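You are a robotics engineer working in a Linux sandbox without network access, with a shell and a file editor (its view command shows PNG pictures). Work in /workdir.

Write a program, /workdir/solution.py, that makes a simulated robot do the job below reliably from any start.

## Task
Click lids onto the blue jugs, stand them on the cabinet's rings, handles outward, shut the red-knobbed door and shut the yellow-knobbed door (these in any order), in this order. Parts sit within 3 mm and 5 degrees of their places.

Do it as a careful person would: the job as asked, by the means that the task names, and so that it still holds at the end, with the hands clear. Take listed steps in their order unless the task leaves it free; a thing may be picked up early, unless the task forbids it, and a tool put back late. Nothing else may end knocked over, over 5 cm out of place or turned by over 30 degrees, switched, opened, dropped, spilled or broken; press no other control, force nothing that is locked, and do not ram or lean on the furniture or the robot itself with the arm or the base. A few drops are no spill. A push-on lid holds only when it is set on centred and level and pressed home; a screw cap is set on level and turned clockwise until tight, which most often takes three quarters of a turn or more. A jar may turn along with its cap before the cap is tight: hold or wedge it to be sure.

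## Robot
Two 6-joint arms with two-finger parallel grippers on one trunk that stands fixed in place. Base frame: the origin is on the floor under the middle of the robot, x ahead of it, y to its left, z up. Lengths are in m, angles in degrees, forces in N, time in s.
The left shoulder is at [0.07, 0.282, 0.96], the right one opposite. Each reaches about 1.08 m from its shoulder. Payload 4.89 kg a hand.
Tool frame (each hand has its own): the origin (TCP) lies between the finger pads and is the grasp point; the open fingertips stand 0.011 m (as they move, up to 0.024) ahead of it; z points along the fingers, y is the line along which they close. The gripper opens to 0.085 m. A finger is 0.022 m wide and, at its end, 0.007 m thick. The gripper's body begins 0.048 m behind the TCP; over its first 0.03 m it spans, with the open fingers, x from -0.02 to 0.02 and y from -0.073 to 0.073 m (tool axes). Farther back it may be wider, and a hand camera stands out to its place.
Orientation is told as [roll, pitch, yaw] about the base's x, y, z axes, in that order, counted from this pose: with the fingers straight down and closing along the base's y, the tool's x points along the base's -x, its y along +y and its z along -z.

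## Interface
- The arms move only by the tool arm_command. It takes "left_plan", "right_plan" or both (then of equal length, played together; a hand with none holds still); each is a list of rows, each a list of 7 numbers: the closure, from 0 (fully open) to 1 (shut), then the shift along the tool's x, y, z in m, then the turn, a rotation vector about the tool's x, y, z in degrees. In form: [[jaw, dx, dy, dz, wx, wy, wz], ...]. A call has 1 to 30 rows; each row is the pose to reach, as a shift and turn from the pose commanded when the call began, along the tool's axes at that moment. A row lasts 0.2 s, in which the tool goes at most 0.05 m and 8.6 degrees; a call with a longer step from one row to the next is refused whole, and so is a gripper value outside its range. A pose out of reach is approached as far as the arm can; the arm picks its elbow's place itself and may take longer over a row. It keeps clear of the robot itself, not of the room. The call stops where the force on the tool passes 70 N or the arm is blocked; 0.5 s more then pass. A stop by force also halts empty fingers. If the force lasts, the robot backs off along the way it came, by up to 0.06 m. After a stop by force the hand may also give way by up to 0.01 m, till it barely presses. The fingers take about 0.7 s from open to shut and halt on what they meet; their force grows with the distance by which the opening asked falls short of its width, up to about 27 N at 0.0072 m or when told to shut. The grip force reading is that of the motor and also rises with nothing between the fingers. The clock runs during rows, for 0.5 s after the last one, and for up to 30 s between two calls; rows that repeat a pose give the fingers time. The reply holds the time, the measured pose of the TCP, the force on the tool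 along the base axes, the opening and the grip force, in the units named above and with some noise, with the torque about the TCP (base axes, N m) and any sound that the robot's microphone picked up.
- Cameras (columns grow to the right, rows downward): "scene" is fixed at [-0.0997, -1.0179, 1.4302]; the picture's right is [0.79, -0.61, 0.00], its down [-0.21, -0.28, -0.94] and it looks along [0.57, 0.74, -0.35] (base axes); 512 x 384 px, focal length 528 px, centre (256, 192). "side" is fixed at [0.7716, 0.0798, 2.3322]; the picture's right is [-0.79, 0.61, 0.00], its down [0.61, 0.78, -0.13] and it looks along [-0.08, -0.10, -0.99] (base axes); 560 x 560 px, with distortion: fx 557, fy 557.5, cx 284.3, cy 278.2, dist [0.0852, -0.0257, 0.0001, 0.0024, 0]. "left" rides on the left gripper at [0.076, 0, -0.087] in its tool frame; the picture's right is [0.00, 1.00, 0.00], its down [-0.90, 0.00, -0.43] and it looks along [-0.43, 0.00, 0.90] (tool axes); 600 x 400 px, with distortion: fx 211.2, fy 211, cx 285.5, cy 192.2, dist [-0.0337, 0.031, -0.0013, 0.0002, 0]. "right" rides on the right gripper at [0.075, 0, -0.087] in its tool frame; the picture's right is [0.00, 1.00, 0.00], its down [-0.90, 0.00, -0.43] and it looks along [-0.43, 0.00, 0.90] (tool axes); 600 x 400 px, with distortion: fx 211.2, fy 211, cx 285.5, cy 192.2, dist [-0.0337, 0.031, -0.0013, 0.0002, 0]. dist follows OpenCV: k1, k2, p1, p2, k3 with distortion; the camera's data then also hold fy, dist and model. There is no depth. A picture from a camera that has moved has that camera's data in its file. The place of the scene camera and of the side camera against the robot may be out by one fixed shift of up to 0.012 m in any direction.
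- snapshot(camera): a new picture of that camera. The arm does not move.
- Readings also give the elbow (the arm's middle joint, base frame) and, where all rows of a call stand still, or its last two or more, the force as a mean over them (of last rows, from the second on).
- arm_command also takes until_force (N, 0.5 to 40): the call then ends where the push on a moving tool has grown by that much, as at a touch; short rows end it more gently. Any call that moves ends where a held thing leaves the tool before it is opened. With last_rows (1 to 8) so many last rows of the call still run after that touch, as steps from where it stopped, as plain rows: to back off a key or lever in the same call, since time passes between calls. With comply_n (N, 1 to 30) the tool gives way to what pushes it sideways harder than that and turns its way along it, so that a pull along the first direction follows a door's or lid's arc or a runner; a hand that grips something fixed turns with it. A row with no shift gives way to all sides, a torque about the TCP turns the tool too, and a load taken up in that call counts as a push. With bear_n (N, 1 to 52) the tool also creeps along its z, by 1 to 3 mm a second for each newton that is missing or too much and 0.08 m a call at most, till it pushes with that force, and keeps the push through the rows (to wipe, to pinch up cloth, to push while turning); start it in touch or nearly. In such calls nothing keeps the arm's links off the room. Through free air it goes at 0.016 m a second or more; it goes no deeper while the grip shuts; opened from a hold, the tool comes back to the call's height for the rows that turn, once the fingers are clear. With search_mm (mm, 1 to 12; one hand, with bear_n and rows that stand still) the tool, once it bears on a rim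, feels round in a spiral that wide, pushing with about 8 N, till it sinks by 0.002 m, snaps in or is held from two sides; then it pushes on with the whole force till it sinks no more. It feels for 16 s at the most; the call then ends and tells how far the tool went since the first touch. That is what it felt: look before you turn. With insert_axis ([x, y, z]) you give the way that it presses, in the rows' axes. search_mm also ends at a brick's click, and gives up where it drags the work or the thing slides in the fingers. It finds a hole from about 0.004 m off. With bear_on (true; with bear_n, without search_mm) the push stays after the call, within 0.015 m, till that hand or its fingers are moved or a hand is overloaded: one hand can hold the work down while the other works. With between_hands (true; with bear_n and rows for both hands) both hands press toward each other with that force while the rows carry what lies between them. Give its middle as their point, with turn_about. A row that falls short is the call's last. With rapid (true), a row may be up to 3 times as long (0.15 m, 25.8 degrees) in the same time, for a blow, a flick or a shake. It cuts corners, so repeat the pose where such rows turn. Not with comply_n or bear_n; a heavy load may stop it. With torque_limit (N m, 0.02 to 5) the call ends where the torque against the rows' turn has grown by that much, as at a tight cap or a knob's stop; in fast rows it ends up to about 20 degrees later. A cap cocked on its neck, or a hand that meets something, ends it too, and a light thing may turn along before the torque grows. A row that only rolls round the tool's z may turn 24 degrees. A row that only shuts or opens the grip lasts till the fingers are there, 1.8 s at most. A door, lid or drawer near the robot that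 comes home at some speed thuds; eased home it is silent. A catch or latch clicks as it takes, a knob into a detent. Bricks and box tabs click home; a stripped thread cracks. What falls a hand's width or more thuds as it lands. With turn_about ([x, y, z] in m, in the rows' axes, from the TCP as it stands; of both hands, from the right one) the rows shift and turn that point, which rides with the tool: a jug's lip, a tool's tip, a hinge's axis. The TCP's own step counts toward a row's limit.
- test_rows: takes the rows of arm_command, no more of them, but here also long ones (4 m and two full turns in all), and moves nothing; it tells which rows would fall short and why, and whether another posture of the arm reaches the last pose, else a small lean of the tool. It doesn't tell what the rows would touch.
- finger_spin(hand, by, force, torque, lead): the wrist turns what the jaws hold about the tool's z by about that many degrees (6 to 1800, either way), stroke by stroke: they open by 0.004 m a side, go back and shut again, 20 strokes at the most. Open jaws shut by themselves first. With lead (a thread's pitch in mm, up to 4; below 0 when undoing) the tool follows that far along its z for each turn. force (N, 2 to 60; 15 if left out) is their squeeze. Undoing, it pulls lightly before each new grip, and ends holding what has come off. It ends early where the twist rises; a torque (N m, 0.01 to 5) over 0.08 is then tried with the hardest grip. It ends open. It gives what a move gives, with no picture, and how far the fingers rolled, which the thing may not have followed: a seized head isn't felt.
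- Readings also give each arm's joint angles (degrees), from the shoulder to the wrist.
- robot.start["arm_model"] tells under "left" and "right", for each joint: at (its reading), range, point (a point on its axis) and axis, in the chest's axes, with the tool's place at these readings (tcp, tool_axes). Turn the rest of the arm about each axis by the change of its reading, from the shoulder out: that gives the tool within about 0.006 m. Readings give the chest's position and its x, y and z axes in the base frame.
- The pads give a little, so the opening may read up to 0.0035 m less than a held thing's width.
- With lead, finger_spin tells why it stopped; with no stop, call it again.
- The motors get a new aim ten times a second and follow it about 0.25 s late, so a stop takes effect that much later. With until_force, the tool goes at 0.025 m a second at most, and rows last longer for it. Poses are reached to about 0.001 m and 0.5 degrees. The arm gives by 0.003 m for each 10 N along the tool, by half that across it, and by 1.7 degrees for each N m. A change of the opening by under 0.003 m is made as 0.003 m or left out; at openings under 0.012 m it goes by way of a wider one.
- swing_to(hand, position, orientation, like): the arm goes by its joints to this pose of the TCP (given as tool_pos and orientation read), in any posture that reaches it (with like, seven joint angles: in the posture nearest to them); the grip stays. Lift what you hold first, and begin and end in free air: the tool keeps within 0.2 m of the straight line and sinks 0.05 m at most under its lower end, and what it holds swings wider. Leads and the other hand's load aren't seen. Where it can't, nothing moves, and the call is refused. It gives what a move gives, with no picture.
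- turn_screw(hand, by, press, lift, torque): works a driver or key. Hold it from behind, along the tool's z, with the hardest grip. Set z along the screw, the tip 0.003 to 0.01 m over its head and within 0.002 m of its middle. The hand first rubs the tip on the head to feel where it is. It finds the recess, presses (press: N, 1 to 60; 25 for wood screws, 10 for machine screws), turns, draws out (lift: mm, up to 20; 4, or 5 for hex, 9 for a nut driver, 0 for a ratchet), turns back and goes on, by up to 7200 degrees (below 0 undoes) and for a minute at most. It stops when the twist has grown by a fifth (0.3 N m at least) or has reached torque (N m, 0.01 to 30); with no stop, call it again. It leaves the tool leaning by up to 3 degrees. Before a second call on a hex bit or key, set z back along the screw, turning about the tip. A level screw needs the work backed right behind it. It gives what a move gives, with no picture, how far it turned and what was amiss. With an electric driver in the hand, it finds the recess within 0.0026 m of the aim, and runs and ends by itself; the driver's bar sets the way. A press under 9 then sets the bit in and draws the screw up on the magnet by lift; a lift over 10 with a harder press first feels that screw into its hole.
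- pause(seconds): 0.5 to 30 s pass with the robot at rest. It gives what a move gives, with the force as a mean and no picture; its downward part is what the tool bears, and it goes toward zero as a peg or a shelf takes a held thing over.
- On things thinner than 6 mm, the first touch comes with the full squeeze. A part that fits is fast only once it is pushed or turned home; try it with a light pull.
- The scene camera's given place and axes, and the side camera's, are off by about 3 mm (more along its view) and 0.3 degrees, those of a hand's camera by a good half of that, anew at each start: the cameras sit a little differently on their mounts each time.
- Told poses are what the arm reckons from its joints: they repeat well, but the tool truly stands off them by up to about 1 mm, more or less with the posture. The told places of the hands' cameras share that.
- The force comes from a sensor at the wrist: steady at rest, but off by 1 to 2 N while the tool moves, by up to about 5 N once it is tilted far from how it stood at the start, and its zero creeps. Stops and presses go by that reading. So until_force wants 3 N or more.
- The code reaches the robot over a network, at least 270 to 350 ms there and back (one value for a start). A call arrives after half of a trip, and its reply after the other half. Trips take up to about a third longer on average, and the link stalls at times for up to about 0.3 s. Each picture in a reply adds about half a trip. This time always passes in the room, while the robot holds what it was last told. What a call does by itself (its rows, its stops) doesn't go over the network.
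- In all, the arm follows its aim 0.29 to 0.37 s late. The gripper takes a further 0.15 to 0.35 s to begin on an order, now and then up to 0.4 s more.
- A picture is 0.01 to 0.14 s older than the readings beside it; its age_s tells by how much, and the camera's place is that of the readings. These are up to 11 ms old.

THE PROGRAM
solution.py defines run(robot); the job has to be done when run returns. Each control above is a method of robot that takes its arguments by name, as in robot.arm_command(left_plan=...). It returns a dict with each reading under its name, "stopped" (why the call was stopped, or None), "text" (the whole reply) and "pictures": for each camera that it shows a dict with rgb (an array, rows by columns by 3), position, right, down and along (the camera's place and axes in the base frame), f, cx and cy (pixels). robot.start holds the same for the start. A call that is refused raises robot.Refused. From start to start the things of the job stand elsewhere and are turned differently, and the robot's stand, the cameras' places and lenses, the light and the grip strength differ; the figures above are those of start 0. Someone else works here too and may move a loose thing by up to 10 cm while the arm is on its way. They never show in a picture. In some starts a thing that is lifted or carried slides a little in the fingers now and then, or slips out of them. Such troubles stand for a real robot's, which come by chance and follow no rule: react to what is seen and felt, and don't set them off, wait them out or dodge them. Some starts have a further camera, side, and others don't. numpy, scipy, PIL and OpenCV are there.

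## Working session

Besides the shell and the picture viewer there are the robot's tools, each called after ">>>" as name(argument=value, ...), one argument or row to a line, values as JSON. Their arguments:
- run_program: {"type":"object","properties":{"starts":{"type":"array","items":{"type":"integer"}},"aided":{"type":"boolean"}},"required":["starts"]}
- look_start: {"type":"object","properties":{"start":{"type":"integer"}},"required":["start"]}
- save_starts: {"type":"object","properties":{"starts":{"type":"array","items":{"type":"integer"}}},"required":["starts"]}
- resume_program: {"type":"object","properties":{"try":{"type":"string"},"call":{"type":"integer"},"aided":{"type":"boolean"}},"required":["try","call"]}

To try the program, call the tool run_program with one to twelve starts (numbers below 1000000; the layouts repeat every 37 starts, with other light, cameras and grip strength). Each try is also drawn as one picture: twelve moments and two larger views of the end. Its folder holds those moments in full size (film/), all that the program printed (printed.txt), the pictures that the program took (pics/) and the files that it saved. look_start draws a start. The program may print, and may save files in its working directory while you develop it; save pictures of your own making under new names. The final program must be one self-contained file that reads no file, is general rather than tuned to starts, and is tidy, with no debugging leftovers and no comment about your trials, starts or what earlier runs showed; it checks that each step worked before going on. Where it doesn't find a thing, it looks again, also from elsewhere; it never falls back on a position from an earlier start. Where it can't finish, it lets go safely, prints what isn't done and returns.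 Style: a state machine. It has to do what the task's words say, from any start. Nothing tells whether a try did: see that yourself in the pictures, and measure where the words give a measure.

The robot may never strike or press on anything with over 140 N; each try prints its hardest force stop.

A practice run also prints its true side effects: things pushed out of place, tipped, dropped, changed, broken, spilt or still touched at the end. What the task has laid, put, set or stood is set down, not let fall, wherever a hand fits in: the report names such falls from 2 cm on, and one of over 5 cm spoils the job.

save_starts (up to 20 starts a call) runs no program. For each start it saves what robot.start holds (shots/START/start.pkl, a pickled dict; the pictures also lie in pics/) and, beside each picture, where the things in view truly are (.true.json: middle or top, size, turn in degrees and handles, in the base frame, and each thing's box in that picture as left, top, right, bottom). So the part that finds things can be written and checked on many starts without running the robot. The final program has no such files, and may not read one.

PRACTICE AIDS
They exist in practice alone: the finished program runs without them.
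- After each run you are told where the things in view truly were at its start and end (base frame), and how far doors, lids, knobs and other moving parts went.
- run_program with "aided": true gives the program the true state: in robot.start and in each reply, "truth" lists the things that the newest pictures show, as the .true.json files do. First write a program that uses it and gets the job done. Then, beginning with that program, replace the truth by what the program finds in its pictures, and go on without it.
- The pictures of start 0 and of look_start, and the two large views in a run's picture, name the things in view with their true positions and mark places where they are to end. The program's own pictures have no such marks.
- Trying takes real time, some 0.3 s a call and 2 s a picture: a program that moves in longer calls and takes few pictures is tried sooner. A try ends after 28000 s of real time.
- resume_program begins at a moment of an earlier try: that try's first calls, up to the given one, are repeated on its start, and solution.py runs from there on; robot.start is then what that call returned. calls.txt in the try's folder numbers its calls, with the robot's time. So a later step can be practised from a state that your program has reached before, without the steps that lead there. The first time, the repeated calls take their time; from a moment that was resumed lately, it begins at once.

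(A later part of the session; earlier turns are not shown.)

```bash
cd /workdir/dev; cat p4_hands.py p7_job.py
```

```text
# -------------------------------------------------------------------------------- driving the arms


class Trouble(Exception):
    """A step did not work out."""


class Shortfall(Trouble):
    """An arm came only part of the way to a pose."""


class Hand:
    """One arm with its gripper and camera: sends poses as rows and keeps the newest readings."""

    ROWS = 30

    def __init__(self, robot, side, readings, chest):
        self.robot, self.side, self.readings = robot, side, readings
        self.kinematics = Kinematics(robot.start['arm_model'][side], chest)
        self.outward = np.sign(self.kinematics.base[1])
        self.park = hand_pose(self.kinematics.base + [0.36, 0.14 * self.outward, 0.24], 15.0 * self.outward)
        self.eye = apply(inverse(self.pose), robot.start['pictures'][side]['position'])
        self.mount = np.eye(4)  # how the camera stands off its told pose
        self.aim = self.pose
        self.opening = FULL_OPENING
        self.heard = ''
        self.load = None
        self.held = None  # the load's pose in the tool's frame

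    @property
    def pose(self):
        pose = shift(*self.readings[self.side + '_tool_pos'])
        angles = self.readings[self.side + '_orientation']
        pose[:3, :3] = Rotation.from_euler('xyz', angles, degrees=True).as_matrix()
        return pose @ FINGERS_DOWN

    @property
    def parked(self):
        return gap(self.pose, self.park)[0] < 0.01

    @property
    def width(self):
        return self.readings[self.side + '_gripper_width']

    @property
    def force(self):
        return np.array(self.readings[self.side + '_ft_force'])

    def holding(self, pose):
        """The tool's pose that brings the load to a pose."""
        return pose @ inverse(self.held)

    def look(self):
        return View(self.robot.snapshot(camera=self.side)['pictures'][self.side], self)

    def send(self, poses, **options):
        """Plays the poses as the rows of one call; returns why it stopped early, if it did."""
        steps = inverse(self.aim) @ np.array(poses)
        turns = Rotation.from_matrix(steps[:, :3, :3]).as_rotvec(degrees=True)
        closure = np.full(len(steps), np.clip(1.0 - self.opening / FULL_OPENING, 0.0, 1.0))
        plan = {self.side + '_plan': np.c_[closure, steps[:, :3, 3], turns].tolist()}
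        try:
            reply = self.robot.arm_command(**plan, **options)
        except self.robot.Refused as refusal:
            raise Trouble(f'the {self.side} arm refused a move: {refusal}') from refusal
        self.readings.update(reply)
        self.heard = ' '.join(line for line in reply['text'].splitlines() if line.startswith('heard'))
        self.aim = self.pose if reply['stopped'] or 'out of reach' in reply['text'] else poses[-1]
        if self.load is not None:
            self.load.pose = self.pose @ self.held
            if 'left the tool' in (reply['stopped'] or ''):
                raise Trouble(f'the {self.load.name} has slipped out of the fingers')
        return reply['stopped']

    def go(self, goal, speed=0.2, tolerance=0.002):
        """Moves straight through free air, easing in and out."""
        for _ in range(3):
            distance, angle = gap(self.aim, goal)
            rows = max(7.5 * distance / speed, angle / 5.3 * max(1.0, 0.12 / speed), 2.0)
            calls = int(np.ceil(rows / (self.ROWS - 1)))
            parts = np.linspace(0.0, 1.0, int(np.ceil(rows / calls)) + 1)[1:]
            for end in along(self.aim, goal, np.arange(1, calls + 1) / calls):
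                stopped = self.send([*along(self.aim, end, parts ** 2 * (3.0 - 2.0 * parts)), end])
                if stopped:
                    raise Trouble(f'the {self.side} arm was stopped: {stopped}')
            distance, angle = gap(self.pose, goal)
            if distance < tolerance and angle < 1.0:
                return
            self.aim = self.pose
        if distance > 0.005 or angle > 3.0:
            raise Shortfall(f'the {self.side} arm fell short of a pose')

    def follow(self, way):
        """Goes through the way points; False if there are none."""
        for pose in way or ():
            self.go(pose, 0.22 if self.load is None else 0.15)
        return bool(way)

    def feel(self, goal, force, step=0.005):
        """Moves straight and slowly until it meets that much force; returns the way that is left."""
        line = between(self.aim, goal, step, 1.0)
        for first in range(0, len(line), self.ROWS):
            if self.send(line[first:first + self.ROWS], until_force=force):
                break
        return gap(self.pose, goal)[0]

    def grip(self, opening):
        if opening != self.opening:
            self.opening = opening
            self.send([self.aim])

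    def press_down(self, sound, limit):
        """Pushes down in small steps up to a force; True if the sound was heard."""
        start = self.aim
        self.send([start] * 2)
        slack = self.force[2]
        for depth in np.arange(0.003, 0.03, 0.003):
            stopped = self.send([shift(z=-depth) @ start] * 3)
            if stopped or sound in self.heard or self.force[2] - slack > limit:
                break
        heard = sound in self.heard
        self.go(shift(z=min(self.pose[2, 3] - start[2, 3], 0.0)) @ start, 0.06)
        return heard


# ------------------------------------------------------------------------------- the state machine


class Job:
    """Each state is a method that returns the next state; any Trouble leads to recover."""

    MOST_TROUBLES = 16
    MOST_MOVES = 36
    MOST_STUCK = 7
    SEEN = 0.33  # the least support of a fit that counts as seeing the thing
    GONE = 0.25
    AJAR = 6.0
    CENTRED = 0.0013
    AREAS = ((0.08, -0.11), (0.30, 0.05), (0.45, -0.05), (0.6, 0.03))
    SEAT_OFFSETS = np.r_[np.zeros((1, 3)), circle(0.0016, 0.0, 6)[[0, 3, 1, 4, 2, 5]]]

    def __init__(self, robot):
        readings = dict(robot.start)
        chest = shift(*readings['chest position'])
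        chest[:3, :3] = np.transpose(readings['chest axes'])
        self.hands = [Hand(robot, side, readings, chest) for side in ('left', 'right')]
        self.scene = Scene()
        self.planner = Planner(self.scene, self.hands, trunk_solids(chest, [hand.kinematics for hand in self.hands]))
        self.move = None
        self.calibrated = False
        self.shut = set()
        self.tries = Counter()

    def run(self):
        state = self.find_cabinet
        while state is not None:
            try:
                state = state()
            except Trouble as trouble:
                print(f'{state.__name__}: {trouble}')
                self.tries['trouble'] += 1
                state = self.recover if self.tries['trouble'] < self.MOST_TROUBLES else self.finish

    # ----- steps that several states share

    def reach(self, hand, goal):
        """Parks the other hand and takes this one to the goal; False if there is no way to it."""
        for other in self.hands:
            if other is not hand and not other.parked:
                if not other.follow(self.planner.route(other, other.park)):
                    raise Trouble(f'the {other.side} arm has no way out')
        return hand.follow(self.planner.route(hand, goal))

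    def travel(self, hand, goal):
        if not self.reach(hand, goal):
            raise Trouble(f'there is no way for the {hand.side} arm')

    def look(self, hand):
        """A new view, in which the things that are not being handled have to be where they were."""
        view = hand.look()
        handled = () if self.move is None else (self.move.thing, self.move.onto)
        arms = [solid for other in self.hands if other is not hand for solid in other.kinematics.solids(other.pose)]
        for thing in self.scene.lids + [jug for jug in self.scene.jugs if not jug.placed]:
            near = np.linalg.norm(thing.middle - view.camera[:3, 3]) < 0.5
            if thing not in handled and near and view.sees(thing.middle + circle(0.02, 0.0, 4)).all():
                found = fit_resting([view], thing, self.scene.screens((thing,)) + arms, NEAR)
                if found.count > 50 and found.support < self.GONE:
                    thing.missed = True
                    raise Trouble(f'a {thing.name} nearby has left its place')
        return view

    def look_from(self, hand, poses):
        """The view from the first of the poses that the hand gets to, in a list; empty if it gets to none."""
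        with contextlib.suppress(Shortfall):
            if not any(self.reach(hand, pose) for pose in poses[:4]):
                return []
        return [self.look(hand)]

    def close_looks(self, thing):
        """Views of a thing from near by and from two sides, by the hand that is nearer to it."""
        hand = min(self.hands, key=lambda hand: np.linalg.norm(hand.kinematics.base - thing.middle))
        away = heading_of(thing.middle - hand.kinematics.base)
        return [view for side in (50.0, -50.0) for view in self.look_from(hand, self.planner.viewpoints(
            hand, thing.middle + circle(0.045, 0.0, 8), 0.3, 20.0, away + side, without=(thing,)))]

    def locate(self, thing, views):
        """Measures where a resting thing is; the newest view has to show it."""
        screens = self.scene.screens((thing,))
        before, thing.pose = thing.pose, fit_again(views, thing, screens).pose
        if fit_resting(views[-1:], thing, screens, NARROW).support < self.SEEN:
            thing.pose, thing.missed = before, True
            raise Trouble(f'a {thing.name} is not where it was')

    def read_doors(self, views):
        for colour in DOOR_SIDE:
            angle = door_angle(views, self.scene, colour)
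            if angle is not None and (angle > self.AJAR or colour not in self.shut):
                self.scene.doors[colour] = angle
                self.shut.discard(colour)

    def check_hold(self):
        """Measures how the load lies in the fingers; returns the view."""
        hand, thing = self.move.hand, self.move.thing
        if hand.width < self.move.grasp.width - 0.006:
            raise Trouble('the fingers are empty')
        view = self.look(hand)
        found = fit_held(view, thing, self.scene.screens((thing,)))
        if found.support < self.SEEN:
            raise Trouble('the load is not seen in the fingers')
        thing.pose, hand.held = found.pose, inverse(hand.pose) @ found.pose
        return view

    def true_grasp(self):
        return replace(self.move.grasp, tool=inverse(self.move.hand.held))

    def lower(self, pose):
        """Lets the load down toward a pose until it is borne; returns how far above the pose that is."""
        hand = self.move.hand
        hand.go(hand.holding(shift(z=0.012) @ pose), 0.08, tolerance=0.0006)
        hand.feel(hand.holding(shift(z=-0.007) @ pose), 3.5, 0.0012)
        return hand.load.pose[2, 3] - pose[2, 3]

    def let_go(self):
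        """Opens the fingers and draws the hand back."""
        hand = self.move.hand
        hand.load = None
        hand.grip(self.move.grasp.opening)
        hand.go(hand.aim @ shift(z=-Planner.WAY_IN), 0.1)

    def doors_in_the_way(self):
        return [colour for colour, angle in self.scene.doors.items() if self.scene.free_swing(colour) > angle + 10.0]

    def swing_door(self, colour, angle):
        """Pushes a door round with shut fingertips; returns the hand and whether it was stopped on the way."""
        for hand, poses in self.planner.door_sweeps(colour, angle)[:6]:
            hand.grip(0.0)
            if self.reach(hand, shift(z=0.06) @ poses[0]):
                if hand.feel(poses[0], 5.0) > 0.008:
                    raise Trouble(f'the fingers met something beside the {colour}-knobbed door')
                return hand, hand.send(poses[1:], until_force=12.0)
        raise Trouble(f'the {colour}-knobbed door is out of reach')

    def check_door(self, hand, colour):
        """Takes a look at a door's knob to see how the door stands."""
        knob = apply(self.scene.door_frame(colour), KNOB) + circle(0.02, 0.0, 4)
        self.read_doors(self.look_from(hand, self.planner.viewpoints(
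            hand, knob, 0.27, 28.0, heading_of(self.scene.cabinet[:3, 1]), hand.aim, (colour,))))

    def leave_door_at(self, colour, angle):
        hand, touched = self.swing_door(colour, angle)
        hand.go(shift(z=0.06) @ hand.aim, 0.1)
        self.scene.doors[colour] = angle
        self.shut.discard(colour)
        self.check_door(hand, colour)
        if touched or abs(self.scene.doors[colour] - angle) > 8.0:
            raise Trouble(f'the {colour}-knobbed door did not swing as far as it should')

    def on_ring(self, jug):
        """Whether a jug is to be left as it stands: squarely on a ring, or near it after many tries."""
        off = inverse(self.scene.nearest_ring(jug)) @ jug.pose
        distance, angle = np.hypot(*off[:2, 3]), abs(heading_of(off[:3, 0]))
        if distance < 0.004 and angle < 4.5:
            return True
        if jug.failures['ring'] < 3 or distance > 0.012 or angle > 15.0:
            return False
        print(f'A jug seems to stand {1000 * distance:.0f} mm and {angle:.0f} degrees off its place.')
        return True

    # ----- states

    def find_cabinet(self):
        for heading, lean in ((-15.0, 28.0), (15.0, 20.0), (-45.0, 20.0), (-15.0, 40.0)):
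            views = []
            for hand in self.hands:
                hand.grip(0.0)
                pose = hand_pose((0.52, 0.24 * hand.outward, 1.2), heading * hand.outward, lean)
                views += self.look_from(hand, [pose])
            self.scene.cabinet = find_cabinet(views) if views else None
            if self.scene.cabinet is not None:
                self.read_doors(views)
                return self.survey
        return self.finish

    def survey(self):
        """Looks over the table from above, from further sides as long as a jug or a lid is missing."""
        scene, views = self.scene, []
        remembered = scene.jugs + scene.lids
        scene.jugs, scene.lids, scene.surveyed = [], [], False
        rings = np.concatenate([apply(scene.ring(index), circle(0.045, 0.0, 6)) for index in range(JUG_COUNT)])
        inward = heading_of(scene.cabinet[:3, 1])
        for swing, tilt, spread in ((0.0, 34.0, 1.0), (60.0, 20.0, 1.15), (-60.0, 45.0, 0.85)):
            for hand in self.hands:
                hand.grip(0.0)
                sights = [] if self.calibrated else [(rings, 0.47, 64.0, inward), (rings, 0.42, 34.0, 70.0),
                                                     (rings, 0.42, 34.0, -70.0)]
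                for x, y in self.AREAS:
                    area = np.r_[circle(0.07, 0.02, 6), circle(0.07, 0.1, 6)] + (-hand.outward * spread * x, y, 0.0)
                    sights.append((apply(scene.cabinet, area), 0.43, tilt, inward + swing))
                for sight in sights:
                    views += self.look_from(hand, self.planner.viewpoints(hand, *sight))
            if not self.calibrated:
                self.calibrated = calibrate(views, scene, self.hands).support > self.SEEN
            self.read_doors(views)
            doubtful = take_stock(views, scene, remembered)
            if doubtful:
                views += [view for thing in doubtful for view in self.close_looks(thing)]
                take_stock(views, scene, remembered)
            if len(scene.jugs) >= JUG_COUNT and len(scene.lids) >= sum(not jug.clicked for jug in scene.jugs):
                break
        scene.surveyed = True
        return self.choose

    def choose(self):
        if sum(jug.placed for jug in self.scene.jugs) == JUG_COUNT:
            return self.inspect
        self.move = None
        if self.doors_in_the_way() and self.tries['open'] < 4:
            return self.open_door
        self.tries['move'] += 1
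        if self.tries['move'] > self.MOST_MOVES:
            return self.finish
        self.move = self.planner.next_move()
        if self.move is None:
            self.tries['stuck'] += 1
            if self.tries['stuck'] > self.MOST_STUCK:
                return self.finish
            if self.tries['stuck'] % 3 != 1:
                self.move = self.planner.clearing_move()
        if self.move is None:
            raise Trouble('no move is left that would help')
        return self.approach if self.move.door is None else self.make_way

    def make_way(self):
        """Swings a door away from the thing that is to be taken."""
        self.leave_door_at(*self.move.door)
        return self.approach

    def approach(self):
        """Finds the thing anew, from above and then from where the fingers start in."""
        hand, thing, grasp = self.move.hand, self.move.thing, self.move.grasp
        back = grasp.tool @ shift(z=-Planner.WAY_IN)
        hand.grip(grasp.opening)
        views = self.look_from(hand, self.planner.viewpoints(
            hand, thing.middle + circle(0.045, 0.0, 8), 0.27, 14.0, near=thing.pose @ back, without=(thing,)))
        if views:
            self.locate(thing, views)
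        self.travel(hand, thing.pose @ back)
        self.locate(thing, views + [self.look(hand)])
        hand.go(thing.pose @ back, 0.1)
        return self.take

    def take(self):
        hand, thing, grasp = self.move.hand, self.move.thing, self.move.grasp
        expected = thing.pose
        if hand.feel(expected @ grasp.tool, 6.0) > 0.008:
            raise Trouble('the fingers met something on their way in')
        self.locate(thing, [self.look(hand)])
        if gap(thing.pose, expected)[0] > 0.006:
            raise Trouble('the thing has moved from between the fingers')
        thing.pose = expected
        hand.grip(0.0)
        if grasp.kind == 'tab' and hand.width > (TAB_WIDTH + TAB_LENGTH) / 2:
            self.let_go()
            thing.turn_tab(90.0)
            return self.choose
        if abs(hand.width - grasp.width) > 0.006:
            raise Trouble('the fingers did not close on the thing')
        hand.load, hand.held = thing, inverse(hand.pose) @ expected
        thing.left.append(expected)
        for pose in self.planner.way_out(expected):
            hand.go(hand.holding(pose), 0.07)
        self.check_hold()
        return self.carry

    def carry(self):
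        hand, thing, target, onto = self.move.hand, self.move.thing, self.move.target, self.move.onto
        self.travel(hand, hand.holding(self.planner.way_out(target)[-1]))
        self.check_hold()
        if self.planner.prices(hand, thing, [self.true_grasp()], target, (onto,))[0, 0] == np.inf:
            raise Trouble('the load has swung too far in the fingers')
        if onto is not None:
            self.tries['seat'] = 0
            return self.seat_lid
        return self.shelve if self.scene.inside(target[:3, 3]) else self.set_down

    def set_down(self):
        hand, thing = self.move.hand, self.move.thing
        self.lower(self.move.target)
        self.let_go()
        thing.pose = self.move.target
        self.locate(thing, [self.look(hand)])
        return self.choose

    def seat_lid(self):
        """Finds the jug's mouth past the lid and lets the lid down into it, a little aside where it meets the rim."""
        hand, jug, heading = self.move.hand, self.move.onto, heading_of(self.move.target[:3, 0])
        self.tries['seat'] += 1
        if self.tries['seat'] > 3:
            jug.failures[hand, 'seat'] += 1
            raise Trouble('the lid does not go onto the jug')

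        def over_seat(height, aside=(0.0, 0.0, 0.0)):
            return hand.holding(standing(*jug.pose[:3, 3] + (LID_SEAT + height) * Z, heading) @ shift(*aside))

        mouth_points = apply(jug.pose, circle(JUG_RIM_RADIUS, JUG_HEIGHT, 16))
        views = self.look_from(hand, self.planner.past_load(self.check_hold(), mouth_points))
        if views:
            self.locate(jug, views)
        self.travel(hand, over_seat(Planner.SEAT_LIFT))
        self.locate(jug, views + [self.check_hold()])
        if not self.scene.steady(jug):
            raise Trouble('the jug stands too near an edge')
        for aside in self.SEAT_OFFSETS:
            hand.go(over_seat(0.026, aside), 0.05, tolerance=0.0007)
            if hand.feel(over_seat(-0.004, aside), 4.0, 0.0015) < 0.015:
                return self.press_lid
        hand.go(over_seat(Planner.SEAT_LIFT), 0.06)
        return self.seat_lid

    def press_lid(self):
        """Presses the lid home; without a snap, a lift tells whether it holds."""
        hand, lid, jug = self.move.hand, self.move.thing, self.move.onto
        snapped = hand.press_down('snap', 36.0)
        seated = hand.aim
        lidded = replace(jug, tab=wrap(heading_of(lid.pose[:3, 0]) - heading_of(jug.pose[:3, 0])))
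        if not snapped:
            hand.go(shift(z=Planner.SEAT_LIFT) @ seated, 0.06)
            views, screens = [self.look(hand)], self.scene.screens((jug,))
            lifted = replace(lidded, pose=shift(z=Planner.SEAT_LIFT) @ jug.pose)
            if fit_resting(views, jug, screens).support > fit_resting(views, lifted, screens).support:
                return self.seat_lid
            hand.feel(seated, 4.0, 0.002)
        jug.tab, jug.clicked = lidded.tab, True
        self.scene.lids.remove(lid)
        self.let_go()
        self.locate(jug, [self.look(hand)])
        return self.choose

    def shelve(self):
        """Takes the jug into the cabinet and stands it on its ring as the camera sees that."""
        hand, ring = self.move.hand, self.move.target
        raised, outside = self.planner.way_out(ring)
        hand.go(hand.holding(outside), 0.08)
        if hand.feel(hand.holding(raised), 6.0) > 0.008:
            raise Trouble('the jug met something on its way into the cabinet')
        if self.lower(ring_as_seen(self.check_hold(), self.scene, ring)) > 0.008:
            raise Trouble('the jug does not come down onto its ring')
        hand.load = None
        self.tries['slide'] = 0
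        return self.centre

    def centre(self):
        """Frees the jug to see how its foot stands in the ring, and slides it until it is in the middle."""
        hand, jug = self.move.hand, self.move.thing
        hand.grip(self.move.grasp.opening)
        view = self.look(hand)
        ring = ring_as_seen(view, self.scene, self.move.target)
        offset = foot_offset(view, ring)
        if offset is not None and np.hypot(*offset) > self.CENTRED and self.tries['slide'] < 5:
            self.tries['slide'] += 1
            hand.grip(0.0)
            hand.feel(shift(*-ring[:3, :2] @ offset) @ hand.aim, 8.0, 0.001)
            return self.centre
        self.let_go()
        jug.pose = ring
        self.locate(jug, [self.look(hand)])
        if offset is not None and gap(jug.pose, ring)[0] < 0.007:
            jug.pose[:3, 3] = apply(ring, (*offset, 0.0))
        jug.failures['ring'] += 1
        jug.placed = self.on_ring(jug)
        return self.choose

    def inspect(self):
        """Makes sure from above, before the doors are shut, that every jug stands on its ring."""
        scene, views = self.scene, []
        self.move = None
        tops = np.concatenate([apply(jug.pose, [(r, 0.0, JUG_HEIGHT) for r in (-0.04, 0.08)]) for jug in scene.jugs])
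        for hand in self.hands:
            hand.grip(0.0)
            views += self.look_from(hand, self.planner.viewpoints(hand, tops, 0.28, 0.0, without=scene.jugs))
        for jug in scene.jugs if views else ():
            self.locate(jug, views)
            jug.placed = self.on_ring(jug)
        return self.shut_door if all(jug.placed for jug in scene.jugs) else self.choose

    def open_door(self):
        """Pushes the doors that have swung into the way back open."""
        self.tries['open'] += 1
        for colour in self.doors_in_the_way():
            self.leave_door_at(colour, self.scene.free_swing(colour))
        return self.choose

    def shut_door(self):
        """Eases the next door shut with the fingertips, until they feel it home."""
        scene = self.scene
        colour = next((colour for colour in DOOR_SIDE if colour not in self.shut), None)
        if colour is None:
            return self.finish
        hand, touched = self.swing_door(colour, 0.0)
        outward = scene.door_frame(colour, 0.0)[:3, 1]
        if not touched:
            hand.feel(shift(*-0.014 * outward) @ hand.aim, 5.0, 0.0015)
        fingers = finger_spheres(0.0)
        ajar = clearance_of(apply(hand.pose[None], fingers[:, :3]), fingers[:, 3], scene.door_solids(colour, 0.0))[0]
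        hand.go(shift(*0.02 * outward) @ hand.aim, 0.06)
        hand.go(shift(z=0.06) @ hand.aim, 0.1)
        if ajar > 0.004:
            raise Trouble(f'the {colour}-knobbed door did not go home')
        scene.doors[colour] = 0.0
        self.shut.add(colour)
        self.check_door(hand, colour)
        if colour not in self.shut:
            raise Trouble(f'the {colour}-knobbed door has come open again')
        return self.shut_door

    def put_away(self):
        """Sets the load down at the nearest free place, or straight below where there is no way to one."""
        hand = self.move.hand
        self.back_off(hand)
        refuges = self.planner.refuges(hand, self.true_grasp())
        refuge = next(itertools.islice(refuges, self.tries['refuge'], None), None)
        self.tries['refuge'] += 1
        if refuge is None:
            if hand.feel(shift(z=-0.45) @ hand.aim, 4.0) < 0.005:
                raise Trouble('there is nothing to set the load on')
        else:
            *inner, outer = self.planner.way_out(refuge)
            self.travel(hand, hand.holding(outer))
            for pose in inner:
                hand.feel(hand.holding(pose), 6.0)
            self.lower(refuge)
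            hand.load.pose = refuge
        hand.load.missed = refuge is None
        self.let_go()

    def free_hands(self):
        """Sets down what a hand still holds and takes both hands out of the work."""
        if self.move is not None:
            hand = self.move.hand
            if hand.load is not None and hand.width > self.move.grasp.width - 0.006:
                self.put_away()
            elif hand.load is not None:
                hand.load.missed, hand.load = True, None
            hand.grip(self.move.grasp.opening)
        self.tries['refuge'] = 0
        for hand in self.hands:
            if not hand.parked:
                self.back_off(hand)
        self.travel(self.hands[0], self.hands[0].park)

    def back_off(self, hand):
        for _ in range(4):
            pose = self.planner.way_back(hand)
            if pose is None:
                break
            hand.feel(pose, 10.0)

    def recover(self):
        if self.scene.cabinet is None:
            return self.find_cabinet
        if self.move is not None:
            self.move.thing.failures[self.move.hand, self.move.grasp.kind] += 1
        self.free_hands()
        self.move = None
        return self.survey

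    def finish(self):
        """Leaves the hands empty and clear, and tells what is not done."""
        try:
            if self.scene.cabinet is not None:
                self.free_hands()
        except Trouble as trouble:
            print(f'the hands are not clear: {trouble}')
        jugs = self.scene.jugs
        for count, what in ((sum(jug.clicked for jug in jugs), 'without a lid'),
                            (sum(jug.placed for jug in jugs), 'not on a ring')):
            if count < JUG_COUNT:
                print(f'Not done: {JUG_COUNT - count} of {JUG_COUNT} jugs {what}.')
        for colour in DOOR_SIDE:
            if colour not in self.shut:
                print(f'Not done: the {colour}-knobbed door is not shut.')


def run(robot):
    Job(robot).run()
```

```bash
cd /workdir/dev; cat p5_vision.py p6_things.py
```

```text
# ------------------------------------------------------------------------------------------ seeing


class View:
    """A picture of a hand camera, with the hand's state when it was taken."""

    def __init__(self, picture, hand):
        self.hand, self.tool = hand, hand.pose
        self.told = camera_pose(picture)
        self.focal = np.array([picture['f'], picture.get('fy', picture['f'])])
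        self.centre = np.array([picture['cx'], picture['cy']])
        self.distortion = picture.get('dist', np.zeros(5))
        self.free = self.past_gripper(picture['rgb'].shape[:2], hand.width)
        rgb = cv2.GaussianBlur(picture['rgb'].astype(np.float32), (0, 0), 0.7)
        red, green, blue = cv2.split(rgb / colour_cast(rgb[self.free > 0.0]))
        total = red + green + blue + 30.0
        self.blue = (green + blue - 2.0 * red) / total
        self.crisp = (green + blue - 2.0 * red) / cv2.GaussianBlur(total, (0, 0), 5.0)
        self.colours = {'red': (red - green) / total, 'yellow': (green - blue) / total}
        self.light = np.log(total)

    @property
    def camera(self):
        return self.told @ self.hand.mount

    def project(self, points):
        return self.pixels(apply(inverse(self.camera), points))

    def pixels(self, points):
        """Where points in the camera's frame lie in the picture."""
        x, y = np.clip(np.moveaxis(points[..., :2] / np.maximum(points[..., 2:], 1e-3), -1, 0), -2.0, 2.0)
        k1, k2, p1, p2, k3 = self.distortion
        square = x * x + y * y
        radial = np.maximum(1.0 + square * (k1 + square * (k2 + square * k3)), 0.8)
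        return self.centre + self.focal * np.stack([
            x * radial + 2.0 * p1 * x * y + p2 * (square + 2.0 * x * x),
            y * radial + 2.0 * p2 * x * y + p1 * (square + 2.0 * y * y)], -1)

    def past_gripper(self, size, opening):
        """1 where the picture shows the room, 0 where the gripper is in the way."""
        free = np.zeros(size, np.float32)
        free[3:-3, 3:-3] = 1.0
        for part in gripper_parts(opening):
            corners = self.pixels(apply(inverse(self.camera) @ self.tool, part))
            cv2.fillConvexPoly(free, cv2.convexHull(corners.round().astype(np.int32)), 0.0)
        return cv2.erode(free, np.ones((9, 9), np.uint8))

    @staticmethod
    def sample(image, pixels):
        return ndimage.map_coordinates(image, [pixels[..., 1], pixels[..., 0]], order=1)

    def sees(self, points, screens=()):
        """Which of the points are in the picture and hidden by neither the gripper nor the screens."""
        return (self.sample(self.free, self.project(points)) > 0.99) & ~hidden(self.camera[:3, 3], points, screens)

    def edges(self, pixels, normals, lines, reach):
        """How far along each normal, within reach pixels, the blue ends or (lines) peaks, and how sharply."""
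        steps = np.arange(-reach - 3.0, reach + 3.1, 0.5)
        profile = self.sample(self.blue if reach > 2.0 else self.crisp,
                              pixels[:, None] + steps[:, None] * normals[:, None])
        fall = np.where(lines[:, None], profile[:, 5:-5] - (profile[:, :-10] + profile[:, 10:]) / 2,
                        profile[:, 3:-7] - profile[:, 7:-3])
        steps = steps[5:-5]
        peaks = (fall[:, 1:-1] >= fall[:, :-2]) & (fall[:, 1:-1] > fall[:, 2:])
        merit = peaks * np.sqrt(np.maximum(fall[:, 1:-1], 0.0)) * np.exp(-0.5 * (steps[1:-1] / reach) ** 2)
        rows, best = np.arange(len(pixels)), merit.argmax(axis=1) + 1
        before, peak, after = (fall[rows, best + k] for k in (-1, 0, 1))
        fine = np.clip((after - before) / np.maximum(4.0 * peak - 2.0 * (before + after), 1e-9), -0.5, 0.5)
        return steps[best] + 0.5 * fine, peak * (merit.max(axis=1) > 0.0)


def colour_cast(colours):
    """The tint of the nearly grey ones among the colours."""
    tints = colours / (colours.mean(axis=1, keepdims=True) + 1.0)
    return np.median(tints[np.ptp(tints, axis=1) <= max(0.25, np.ptp(tints, axis=1).min())], axis=0) + 1e-6


def camera_pose(picture):
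    pose = np.eye(4)
    pose[:3] = np.transpose([picture[key] for key in ('right', 'down', 'along', 'position')])
    return pose


def gripper_parts(opening):
    """Convex point sets that cover what a hand's camera sees of its gripper."""
    half, tip = opening / 2, tip_reach(opening)
    elbow = np.interp(opening, [0.0, 0.045, FULL_OPENING], [0.056, 0.061, 0.063])
    sections = [(0.010, half, half + 0.0075, tip), (0.009, half, half + 0.012, tip - 0.027),
                (0.009, half, half + 0.027, tip - 0.05), (0.011, 0.0, elbow + 0.008, tip - 0.096)]
    rings = [[(x, y, z) for x in (-wide, wide) for y in (inner, outer)] for wide, inner, outer, z in sections]
    fingers = [np.array(a + b) * [1, side, 1] for a, b in zip(rings, rings[1:]) for side in (1, -1)]
    return fingers + [np.array(list(itertools.product((-0.02, 0.03), (-0.04, 0.04), (-0.048, -0.09))))]


def hidden(eye, points, screens):
    """Which of the points have one of the solids between them and the eye."""
    blocked = np.zeros(np.shape(points)[:-1], bool)
    for solid in screens:
        half = np.add(solid.half, [0.9 * solid.radius, 0.9 * solid.radius, 0.0])
        origin = apply(inverse(solid.pose), eye)
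        ray = apply(inverse(solid.pose), points) - origin + 1e-12
        near, far = (-half - origin) / ray, (half - origin) / ray
        enters, leaves = np.minimum(near, far).max(axis=-1), np.maximum(near, far).min(axis=-1)
        blocked |= (enters < leaves) & (leaves > 0.0) & (leaves < 1.0)
    return blocked


@dataclass
class Shape:
    """What a thing looks like: convex parts that give its silhouette, and closed thin lines."""
    parts: list
    lines: list = ()
    haze: float = 0.1  # by how many pixels the whole silhouette may look too wide or too narrow
    layered: bool = False  # whether a part shows its edge in front of the parts before it

    def outline(self, view, pose):
        """Points of the silhouette and the lines in the thing's frame, their outward normals in
        the picture, and which of them belong to lines."""
        seen = inverse(view.camera) @ pose
        hulls = []
        for part in self.parts:
            pixels = view.pixels(apply(seen, part))
            order = cv2.convexHull(pixels.astype(np.float32), returnPoints=False)[:, 0]
            hulls.append((part[order], pixels[order], outward(pixels[order], 0)))
        lines = [view.pixels(apply(seen, line)) for line in self.lines]
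        pieces = [(line, outward(pixels, 1), np.ones(len(line), bool)) for line, pixels in zip(self.lines, lines)]
        for k, (corners, pixels, normals) in enumerate(hulls):
            ends = np.cumsum(np.linalg.norm(np.roll(pixels, -1, 0) - pixels, axis=1) + 1e-9)
            along = np.arange(1.0, ends[-1], max(2.5, ends[-1] / 150))
            side = np.searchsorted(ends, along)
            left = ((ends[side] - along) / np.diff(ends, prepend=0.0)[side])[:, None]
            points = left * corners[side] + (1.0 - left) * np.roll(corners, -1, 0)[side]
            probes = view.pixels(apply(seen, points))
            clear = np.ones(len(points), bool)
            for _, other, other_normals in hulls[:0 if self.layered else k] + hulls[k + 1:]:
                for ahead in (0.5, 3.0):
                    beyond = (probes + ahead * normals[side]) @ other_normals.T - np.sum(other * other_normals, 1)
                    clear &= beyond.max(axis=1, initial=-1.0) > 0.0
            for line in lines:
                clear &= np.linalg.norm(probes[:, None] - line, axis=2).min(axis=1) > 3.0
            pieces.append((points[clear], normals[side][clear], np.zeros(clear.sum(), bool)))
        return [np.concatenate(piece) for piece in zip(*pieces)]


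def outward(corners, back):
    """The normals of a convex polygon's sides (back 0) or at its corners (back 1)."""
    normals = unit((np.roll(corners, -1, 0) - np.roll(corners, back, 0))[:, ::-1] * [1.0, -1.0])
    return normals * np.sign(np.sum(normals * (corners - corners.mean(axis=0))))


@dataclass
class Fit:
    pose: np.ndarray
    values: np.ndarray
    support: float  # the share of the outline in view that lies on an edge
    points: np.ndarray  # of the outline in view, in the thing's frame

    @property
    def count(self):
        return len(self.points)


# How many pixels from the outline the rounds of a fit look for edges.
WIDE, NEAR, NARROW = (8.0, 5.0, 3.0, 2.0, 2.0), (3.0, 2.0, 2.0), (2.0, 2.0, 2.0)


def fit(views, shape, pose_of, spread, screens=(), reaches=WIDE):
    """Finds the values, expected to lie within their spread, for which the shape at
    pose_of(values, view) has its outline on the edges in the views."""
    spread, values = np.array(spread), np.zeros(len(spread))
    for reach in reaches:
        rows = []
        for view in views:
            pose = pose_of(values, view)
            points, normals, lines = shape.outline(view, pose)
            seen = view.sees(apply(pose, points), screens)
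            if seen.sum() >= 5:
                points, normals, lines = points[seen], normals[seen], lines[seen]
                pixels = view.project(apply(pose, points))
                slopes = [100.0 * np.sum((view.project(apply(pose_of(values + step, view), points)) - pixels)
                                         * normals, 1) for step in np.diag(spread) / 100.0]
                rows.append((*view.edges(pixels, normals, lines, reach),
                             np.transpose([*slopes, shape.haze * ~lines]), points))
        if not rows:
            return Fit(pose_of(values, None), values, 0.0, np.zeros((0, 3)))
        offsets, strengths, slopes, points = (np.concatenate(column) for column in zip(*rows))
        misses = offsets
        for scale in np.linspace(reach, reach / 3.0, 6):
            weights = np.clip(strengths / 0.06, 0.0, 1.0) ** 2 / (1.0 + (misses / scale) ** 2) ** 2 * 2.0 / reach
            step = np.linalg.solve((slopes.T * weights) @ slopes + np.eye(len(values) + 1),
                                   (slopes.T * weights) @ offsets - np.r_[values / spread, 0.0])
            misses = offsets - slopes @ step
        values = values + step[:-1] * spread
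    on_edge = np.clip(strengths / 0.04, 0.0, 1.0) * np.exp(-0.5 * (misses / 0.9) ** 2)
    return Fit(pose_of(values, None), values, float(on_edge.mean()), points)


def slid(pose, values):
    """A pose after a shift in x, y, z and a turn (rad) about the upright through its origin."""
    return shift(*pose[:3, 3] + values[:3]) @ nudge([0, 0, 0, 0, 0, values[3]]) @ shift(*-pose[:3, 3]) @ pose


RINGS = Shape([], [circle(RING_RADIUS, CABINET_FLOOR) + (x, y, 0.0) for x, y in RING_SPOTS])


def ring_filter(radius, step, width):
    """Weights that respond to a thin circle on a grid."""
    reach = int((radius + 4 * width) / step)
    across = (np.hypot(*np.mgrid[-reach:reach + 1, -reach:reach + 1]) * step - radius) / width
    on, beside = np.exp(-across ** 2 / 2), np.exp(-(abs(across) - 2.5) ** 2 / 2)
    return on / on.sum() - beside / beside.sum()


def find_cabinet(views):
    """The cabinet's pose, from the row of rings on its floor; None if the views don't show it."""
    step, corner = 0.004, np.array([0.35, -0.65])
    grid = corner + np.moveaxis(np.mgrid[:230, :325], 0, -1) * step
    lines = [cv2.morphologyEx(view.blue, cv2.MORPH_TOPHAT, np.ones((7, 7))).clip(0.0, 0.12) * view.free
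             for view in views]
    headings = np.arange(0.0, 180.0, 1.0)
    row = np.stack([np.cos(np.radians(headings)), np.sin(np.radians(headings))]) * RING_SPOTS[2, 0] / step
    guesses = []
    for height in np.arange(0.55, 0.9, 0.01):
        points = np.dstack([grid, np.full(grid.shape[:2], height)])
        votes = sum(view.sample(line, view.project(points)) for view, line in zip(views, lines))
        votes = cv2.filter2D(votes, -1, ring_filter(RING_RADIUS, step, step))
        peaks = np.argwhere(votes == ndimage.maximum_filter(votes, 9))
        for peak in peaks[np.argsort(-votes[tuple(peaks.T)])[:8]]:
            three = np.array([ndimage.map_coordinates(votes, peak[:, None] + k * row, order=1) for k in (-1, 0, 1)])
            merit = three.min(axis=0) + three.mean(axis=0)
            pose = standing(*corner + peak * step, height, headings[merit.argmax()])
            if pose[:2, 1] @ pose[:2, 3] < 0.0:
                pose = pose @ turn(Z, 180.0)
            guesses.append((merit.max(), pose @ shift(0.0, -RING_SPOTS[1, 1], -CABINET_FLOOR)))
    fits = [fit(views, RINGS, lambda values, _, pose=pose: slid(pose, values), (0.01, 0.01, 0.01, 0.03),
                Scene(pose).walls(), NEAR)
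            for _, pose in sorted(guesses, key=lambda guess: -guess[0])[:4]]
    best = max(fits, key=lambda found: found.support * found.count)
    return best.pose if best.support > 0.5 and best.count > 100 else None


def calibrate(views, scene, hands):
    """Fits the cabinet's pose and how each camera sits on its mount to views of the rings."""
    def pose_of(values, view):
        pose = slid(scene.cabinet, values)
        if view is None:
            return pose
        first = 4 + 6 * hands.index(view.hand)
        return view.camera @ inverse(view.camera @ nudge(values[first:first + 6])) @ pose

    found = fit(views, RINGS, pose_of, [0.01, 0.01, 0.01, 0.03] + ([0.0008] * 3 + [0.0013] * 3) * len(hands),
                scene.screens(), (5.0, 3.0, 2.0, 2.0))
    scene.cabinet = found.pose
    for hand, values in zip(hands, found.values[4:].reshape(-1, 6)):
        hand.mount = hand.mount @ nudge(values)
    return found


# --------------------------------------------------------------------------- finding jugs and lids


def lathe(*profile):
    return np.concatenate([circle(radius, height) for radius, height in profile])


def mouth(radius, height):
    """A circle drawn out to a spout opposite the handle."""
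    points = circle(1.0, 0.0, 72)
    off_spout = np.degrees(np.arccos(-points[:, 0]))
    return points * (radius + 0.0045 * np.maximum(1.0 - off_spout / 30.0, 0.0) ** 1.5)[:, None] + height * Z


def jug_parts():
    along = unit(np.gradient(HANDLE[:, :2], axis=0))
    corners = [(out * a, side * b) for a, b in ((0.5, 0.3), (0.225, 0.5)) for out in (1, -1) for side in (1, -1)]
    sections = [[(r + out * thick * up, side * wide, h - out * thick * ahead) for out, side in corners]
                for (r, h, thick, wide), (ahead, up) in zip(HANDLE, along)]
    return [lathe((JUG_FOOT_RADIUS, 0.0), (0.0366, 0.004), (0.0429, 0.12)),
            np.r_[lathe((0.0429, 0.118), (0.0443, 0.121)), mouth(JUG_RIM_RADIUS, JUG_HEIGHT)],
            *(np.array(a + b) for a, b in zip(sections, sections[1:]))]


LID_SHAPE = Shape([lathe((LID_PLUG_RADIUS, 0.0), (LID_PLUG_RADIUS, 0.0205)),
                   lathe((LID_RADIUS, 0.0205), (LID_RADIUS, LID_FLANGE), (0.02, 0.03))], layered=True)
HANDLED_BODY = Shape(jug_parts())
OPEN_JUG_SHAPE = Shape(jug_parts(), [mouth(0.0444, JUG_HEIGHT - 0.0008)], haze=0.5)
LIDDED_JUG_SHAPE = Shape(jug_parts() + [LID_SHAPE.parts[1] + LID_SEAT * Z], haze=0.5)


def shape_of(thing):
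    return LID_SHAPE if isinstance(thing, Lid) else LIDDED_JUG_SHAPE if thing.lidded else OPEN_JUG_SHAPE


def fit_resting(views, thing, screens, reaches=WIDE, spread=0.008):
    """Fits the pose of a thing that stands or lies about where it is thought to."""
    if tilt_of(thing.pose) > 1.0:
        middle = shift(*thing.middle)
        centred = inverse(middle) @ thing.pose
        return fit(views, shape_of(thing),
                   lambda values, _: middle @ nudge(values[:6]) @ centred @ nudge([0, 0, 0, 0, 0, values[6]]),
                   (spread, spread, 0.002, 0.02, 0.02, 0.1, 0.08), screens, reaches)
    found = fit(views, shape_of(thing), lambda values, _: slid(thing.pose, values),
                (spread, spread, 0.0005, 1e-6 if isinstance(thing, Lid) else 0.1), screens, reaches)
    shows_handle = np.sum(found.points[:, 0] > 0.06) >= 6
    found.pose = slid(thing.pose, found.values * [1, 1, 0, shows_handle])
    return found


def fit_again(views, thing, screens):
    """Fits a resting thing close to its known pose, or farther off where that is clearly better."""
    close, far = (fit_resting(views, thing, screens, reaches) for reaches in (NARROW, WIDE))
    return far if far.support > close.support + 0.02 else close


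def fit_held(view, thing, screens):
    """Fits the pose of a thing in the fingers, in which it may have slid down or swung."""
    twist, swing, swings = (0.004, 0.004, ()) if isinstance(thing, Lid) else (0.015, 0.06, (10.0, -10.0))

    def attempt(reaches, slide, swing, sunk=0.0, swung=0.0):
        held = turn(Y, swung) @ inverse(view.tool) @ thing.pose
        return fit([view], shape_of(thing),
                   lambda values, _: shift(z=values[6] - sunk) @ view.tool @ nudge(values[:6]) @ held,
                   (0.0007, 0.001, 0.0007, twist, swing, twist, slide), screens, reaches)

    slips = [(sunk, 0.0) for sunk in (0.0, 0.006, 0.012)] + [(0.002, swung) for swung in swings]
    still = max((attempt(reaches, 0.0005, 0.004) for reaches in (NARROW, WIDE)), key=lambda found: found.support)
    slipped = max((attempt(WIDE, 0.004, swing, *slip) for slip in slips), key=lambda found: found.support)
    return slipped if slipped.support > still.support + 0.08 else still


def handle_turn(views, jug, scene, screens):
    """By how much a supposed jug is to be turned about its axis for its handle to lie on blue."""
    turns, merits = np.arange(0.0, 360.0, 12.0), []
    for degrees in turns:
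        turned = replace(jug, pose=jug.pose @ turn(Z, degrees))
        merit = 0.0 if scene.has_room_for(turned) else -np.inf
        for view in views if merit == 0.0 else ():
            points, normals, _ = HANDLED_BODY.outline(view, turned.pose)
            seen = (points[:, 0] > 0.052) & view.sees(apply(turned.pose, points), screens)
            pixels, across = view.project(apply(turned.pose, points[seen])), normals[seen]
            falls = view.sample(view.blue, pixels - 1.5 * across) - view.sample(view.blue, pixels + 3.0 * across)
            merit += np.sum(np.clip(falls, -0.1, 0.1) - 0.01)
        merits.append(merit)
    return turns[np.argmax(merits)]


def blue_spots(views, scene, window, height, templates, count):
    """The places in a window of the cabinet's plan where, at a height over the board, the pairs of
    points of a template lie inside and outside something blue; each with its template's number."""
    step, margin = 0.005, 22
    (left, right), (front, back) = window
    plan = np.mgrid[left - margin * step:right + margin * step:step,
                    front - margin * step:back + margin * step:step, 0:1][..., 0]
    points = apply(scene.cabinet, np.moveaxis(plan, 0, -1)) + height * Z
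    screens = scene.screens()
    maps = np.float32([np.where(view.sees(points, screens), view.sample(view.blue, view.project(points)), np.nan)
                       for view in views])

    def offset(point):
        i, j = np.round(np.divide(point[:2], step)).astype(int) + margin
        return maps[:, i:maps.shape[1] - 2 * margin + i, j:maps.shape[2] - 2 * margin + j]

    votes = []
    for inner, outer in templates:
        total, seen = 0.0, len(inner) / 2
        for a, b in zip(inner, outer):
            fall = np.clip(offset(a) - offset(b), -0.1, 0.1)
            total, seen = total + np.nansum(fall, axis=0), seen + np.isfinite(fall).sum(axis=0)
        votes.append(total / seen)
    best = np.max(votes, axis=0)
    peaks = np.argwhere((best == ndimage.maximum_filter(best, 11)) & (best > 0.025))
    peaks = peaks[np.argsort(-best[tuple(peaks.T)])[:count]]
    return zip(points[tuple(peaks.T + margin)], np.argmax(votes, axis=0)[tuple(peaks.T)])


def guesses(views, scene):
    """Supposed things that would explain the blue spots on the table, and in and on the cabinet."""
    discs = [(circle(0.039, 0.0, 24), circle(0.055, 0.0, 24))]
    border = np.array([(x, y, 0.0) for x in (-1.0, -0.5, 0.0, 0.5, 1.0) for y in (-1.0, 0.0, 1.0)
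                       if abs(x) == 1.0 or y])
    outer = border * [0.06, 0.06, 0.0] + 0.04 * X * border * (border[:, 1:2] == 0.0)
    headings = np.arange(0, 180, 15)
    oblongs = [[apply(turn(Z, heading), points) for points in (border * [0.06, 0.028, 0.0], outer)]
               for heading in headings]
    table = (-0.85, 0.85), (TABLE_EDGE - 0.03, 0.3)
    cabinet = (-CABINET_HALF_WIDTH, CABINET_HALF_WIDTH), (0.0, CABINET_DEPTH)
    for window, level, count in ((table, -BOARD_THICKNESS / 3, 7), (cabinet, CABINET_FLOOR, 3),
                                 (cabinet, CABINET_HEIGHT, 1)):

        def places(height, templates):
            for (x, y, z), k in blue_spots(views, scene, window, level + height, templates, count):
                top = scene.top_under((x, y, z), 0.03) if window is table else z - height
                yield x, y, top, headings[k] + heading_of(scene.cabinet[:3, 0])

        yield from (Lid(standing(*place)) for place in places(LID_FLANGE, discs))
        yield from (Jug(standing(*place)) for place in places(JUG_HEIGHT + 0.003, discs))
        for way in ('left', 'on handle', 'propped'):
            for *point, heading in places(LYING_WAYS[way][0], oblongs):
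                yield from (Jug(lying(*point, heading + back, way)) for back in (0, 180))


def shows_lid(views, pose, screens):
    """Whether the views show the deep blue of a lid where one at that pose would be."""
    points = apply(pose, circle(0.025, LID_FLANGE, 12))
    blues = np.concatenate([np.zeros(2)] + [view.sample(view.blue, view.project(points[view.sees(points, screens)]))
                                            for view in views])
    return np.median(blues) > 0.28


def tab_turn(views, pose, screens):
    """By how much the tab of a lid is turned from the x axis of its pose."""
    turns = np.arange(-90.0, 90.0, 3.0)
    frames = np.array([pose @ turn(Z, degrees) for degrees in turns])
    edges = [((-0.013, -0.006, 0.0455), (0.013, -0.006, 0.0455), 8),
             ((-0.013, 0.006, 0.0455), (0.013, 0.006, 0.0455), 8),
             ((-0.015, 0.006, 0.029), (0.015, 0.006, 0.029), 9),
             ((0.016, -0.005, 0.029), (0.016, 0.005, 0.029), 3)]
    merits = np.zeros(len(turns))
    for view in views:
        eye = inverse(frames) @ view.camera[:, 3]
        for a, b, count in edges:
            facing = np.c_[np.sign(eye[:, :2]), np.ones(len(turns))][:, None]
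            points = apply(frames, np.linspace(a, b, count) * facing)
            pixels = view.project(points)
            across = 1.2 * unit(pixels[:, -1:] - pixels[:, :1])[..., ::-1] * [1.0, -1.0]
            steps = (view.sample(view.light, pixels + across) - view.sample(view.light, pixels - across))
            merits += count * np.sqrt(abs(np.mean(steps * view.sees(points, screens), axis=1)))
    return turns[ndimage.gaussian_filter1d(merits, 1.0, mode='wrap').argmax()]


def door_angle(views, scene, colour):
    """How far a door stands open, by its knob; None if the views don't show the knob."""
    angles = np.arange(-3.0, DOOR_STOP + 3.0, 0.5)
    knobs = np.array([apply(scene.door_frame(colour, angle), KNOB) for angle in angles])
    merits = np.zeros(len(angles))
    for view in views:
        tint = view.colours[colour]
        size = view.focal[0] * KNOB_RADIUS / np.linalg.norm(knobs - view.camera[:3, 3], axis=1)
        inner, outer = (view.sample(tint, view.project(knobs)[:, None]
                                    + size[:, None, None] * circle(radius, 0.0, 12)[:, :2]) for radius in (0.45, 1.9))
        merits += np.maximum(inner.mean(axis=1) - np.percentile(outer, 75, axis=1) - 0.02, 0.0) * view.sees(knobs)
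    best = merits.argmax()
    near = (abs(angles - angles[best]) < 6.0) * np.maximum(merits - merits[best] / 2, 0.0)
    return float(np.clip(near @ angles / near.sum(), 0.0, DOOR_STOP)) if merits[best] > 0.08 else None


def nearest_views(views, thing, screens):
    showing = [view for view in views if view.sees(thing.middle + circle(0.04, 0.0, 6), screens).mean() > 0.4]
    return sorted(showing, key=lambda view: np.linalg.norm(view.camera[:3, 3] - thing.middle))[:4]


def merit_of(found):
    return found.support * min(1.0, found.count / 80)


def sightings(views, scene):
    """The jugs and lids that the views may show, each with its merit."""
    screens = scene.screens()
    for thing in guesses(views, scene):
        near = nearest_views(views, thing, screens)
        found = fit_resting(near, thing, screens)
        if isinstance(thing, Jug) and merit_of(found) > 0.2:
            pose = found.pose @ turn(Z, handle_turn(near, Jug(found.pose), scene, screens))
            found, tab = max(((fit_resting(near, Jug(pose, tab), screens), tab) for tab in (None, 0.0)),
                             key=lambda pair: merit_of(pair[0]))
            found = fit_again(near, Jug(found.pose, tab), screens)
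        thing.pose = found.pose
        if merit_of(found) > 0.4 and scene.has_room_for(thing):
            lid = thing.pose if isinstance(thing, Lid) else thing.pose @ thing.seat()
            if shows_lid(near, lid, screens):
                thing.turn_tab(tab_turn(near, lid, screens))
            elif isinstance(thing, Lid):
                continue
            yield merit_of(found), thing


def take_stock(views, scene, remembered):
    """Puts the jugs and lids that the views show into the scene, with what is remembered of them;
    returns those that call for a closer look."""
    scene.jugs, scene.lids = [], []
    candidates = list(sightings(views, scene))
    for thing in remembered:
        screens = Scene(scene.cabinet, scene.doors, [other for other in remembered if other is not thing]).screens()
        found = fit_again(nearest_views(views, thing, screens), thing, screens)
        if merit_of(found) > 0.45 and scene.rests(thing) and not thing.missed:
            thing.pose = found.pose
            candidates.append((merit_of(found) + 0.1, thing))
    doubtful = []
    for merit, thing in sorted(candidates, key=lambda candidate: -candidate[0]):
        kind = scene.jugs if isinstance(thing, Jug) else scene.lids
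        if len(kind) < JUG_COUNT and all(np.linalg.norm((thing.middle - other.middle) * [1.0, 1.0, 0.4]) > 0.07
                                         for other in scene.jugs + scene.lids):
            kind.append(thing)
            if thing not in remembered and (merit < 0.55 or not thing.upright):
                doubtful.append(thing)
    lost = [thing for thing in remembered if isinstance(thing, Jug) and thing not in scene.jugs]
    lid_came_off = len(scene.lids) > JUG_COUNT - sum(getattr(thing, 'clicked', False) for thing in remembered)
    for jug in scene.jugs:
        if jug not in remembered and lost:
            old = min(lost, key=lambda old: np.linalg.norm(old.middle - jug.middle) + (old.lidded != jug.lidded))
            lost.remove(old)
            jug.failures, jug.clicked = old.failures, old.clicked and (jug.lidded or not lid_came_off)
            if jug.clicked and not (jug.lidded and jug.upright):
                jug.tab = old.tab
        if not jug.clicked:
            jug.tab, screens = None, scene.screens((jug,))
            near, seat = nearest_views(views, jug, screens), jug.pose @ jug.seat()
            if jug.upright and shows_lid(near, seat, screens):
                scene.lids.append(Lid(seat @ turn(Z, tab_turn(near, seat, screens))))
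    return doubtful


def ring_as_seen(view, scene, ring):
    """The pose of a jug on a ring, by the rings that this view shows."""
    found = fit([view], RINGS, lambda values, _: slid(scene.cabinet, values), (0.001, 0.001, 0.0003, 0.002),
                scene.screens(), NEAR)
    return found.pose @ inverse(scene.cabinet) @ ring if found.support > 0.4 else ring


def foot_offset(view, ring):
    """Where a jug's foot stands in the frame of its ring, by the gap that shows between the foot
    and the ring's line; None if the view doesn't show that."""
    radii, gaps = np.arange(0.025, 0.052, 0.0004), np.arange(0.0, 0.0125, 0.0002)
    line = RING_RADIUS + np.arange(-0.003, 0.0031, 0.0002)[:, None, None]
    foot, inner, outer = line - gaps[:, None], line - RING_LINE / 2, line + RING_LINE / 2
    centred_gap, blur = RING_RADIUS - JUG_FOOT_RADIUS + 0.0006, 1.1
    offsets = np.mgrid[-0.005:0.0051:0.0001, -0.005:0.0051:0.0001].reshape(2, -1).T
    misfits = []
    for way in circle(1.0, 0.0, 90)[np.arange(-16, 17)]:
        points = apply(ring, way * radii[:, None])
        if not view.sees(points).all():
            continue
        pixels = view.project(points)
        beside = view.project(apply(ring, way * radii[0] + 0.001 * np.cross(Z, way)))
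        width = blur * np.ptp(radii) / abs(np.linalg.det([pixels[-1] - pixels[0], unit(beside - pixels[0])]))
        body, band_start, band_end = (special.ndtr((edge - radii) / width)
                                      for edge in (foot, np.maximum(inner, foot), outer))
        model = np.stack([np.ones_like(body), band_end - band_start, body], -1)
        profile = view.sample(view.blue, pixels)
        shares = profile @ model
        blues = np.linalg.solve(np.swapaxes(model, -1, -2) @ model + 1e-6 * np.eye(3), shares[..., None])[..., 0]
        errors = (profile @ profile - np.sum(blues * shares, -1) * (blues[..., 1:] >= 0.0).all(-1)).min(axis=0)
        misfits.append(np.interp(centred_gap - offsets @ way[:2], gaps, np.log(errors / errors.min())))
    misfit = np.mean(misfits, axis=0) if len(misfits) >= 15 else np.ones(1)
    return offsets[misfit.argmin()] if misfit.min() < 0.7 else None
```

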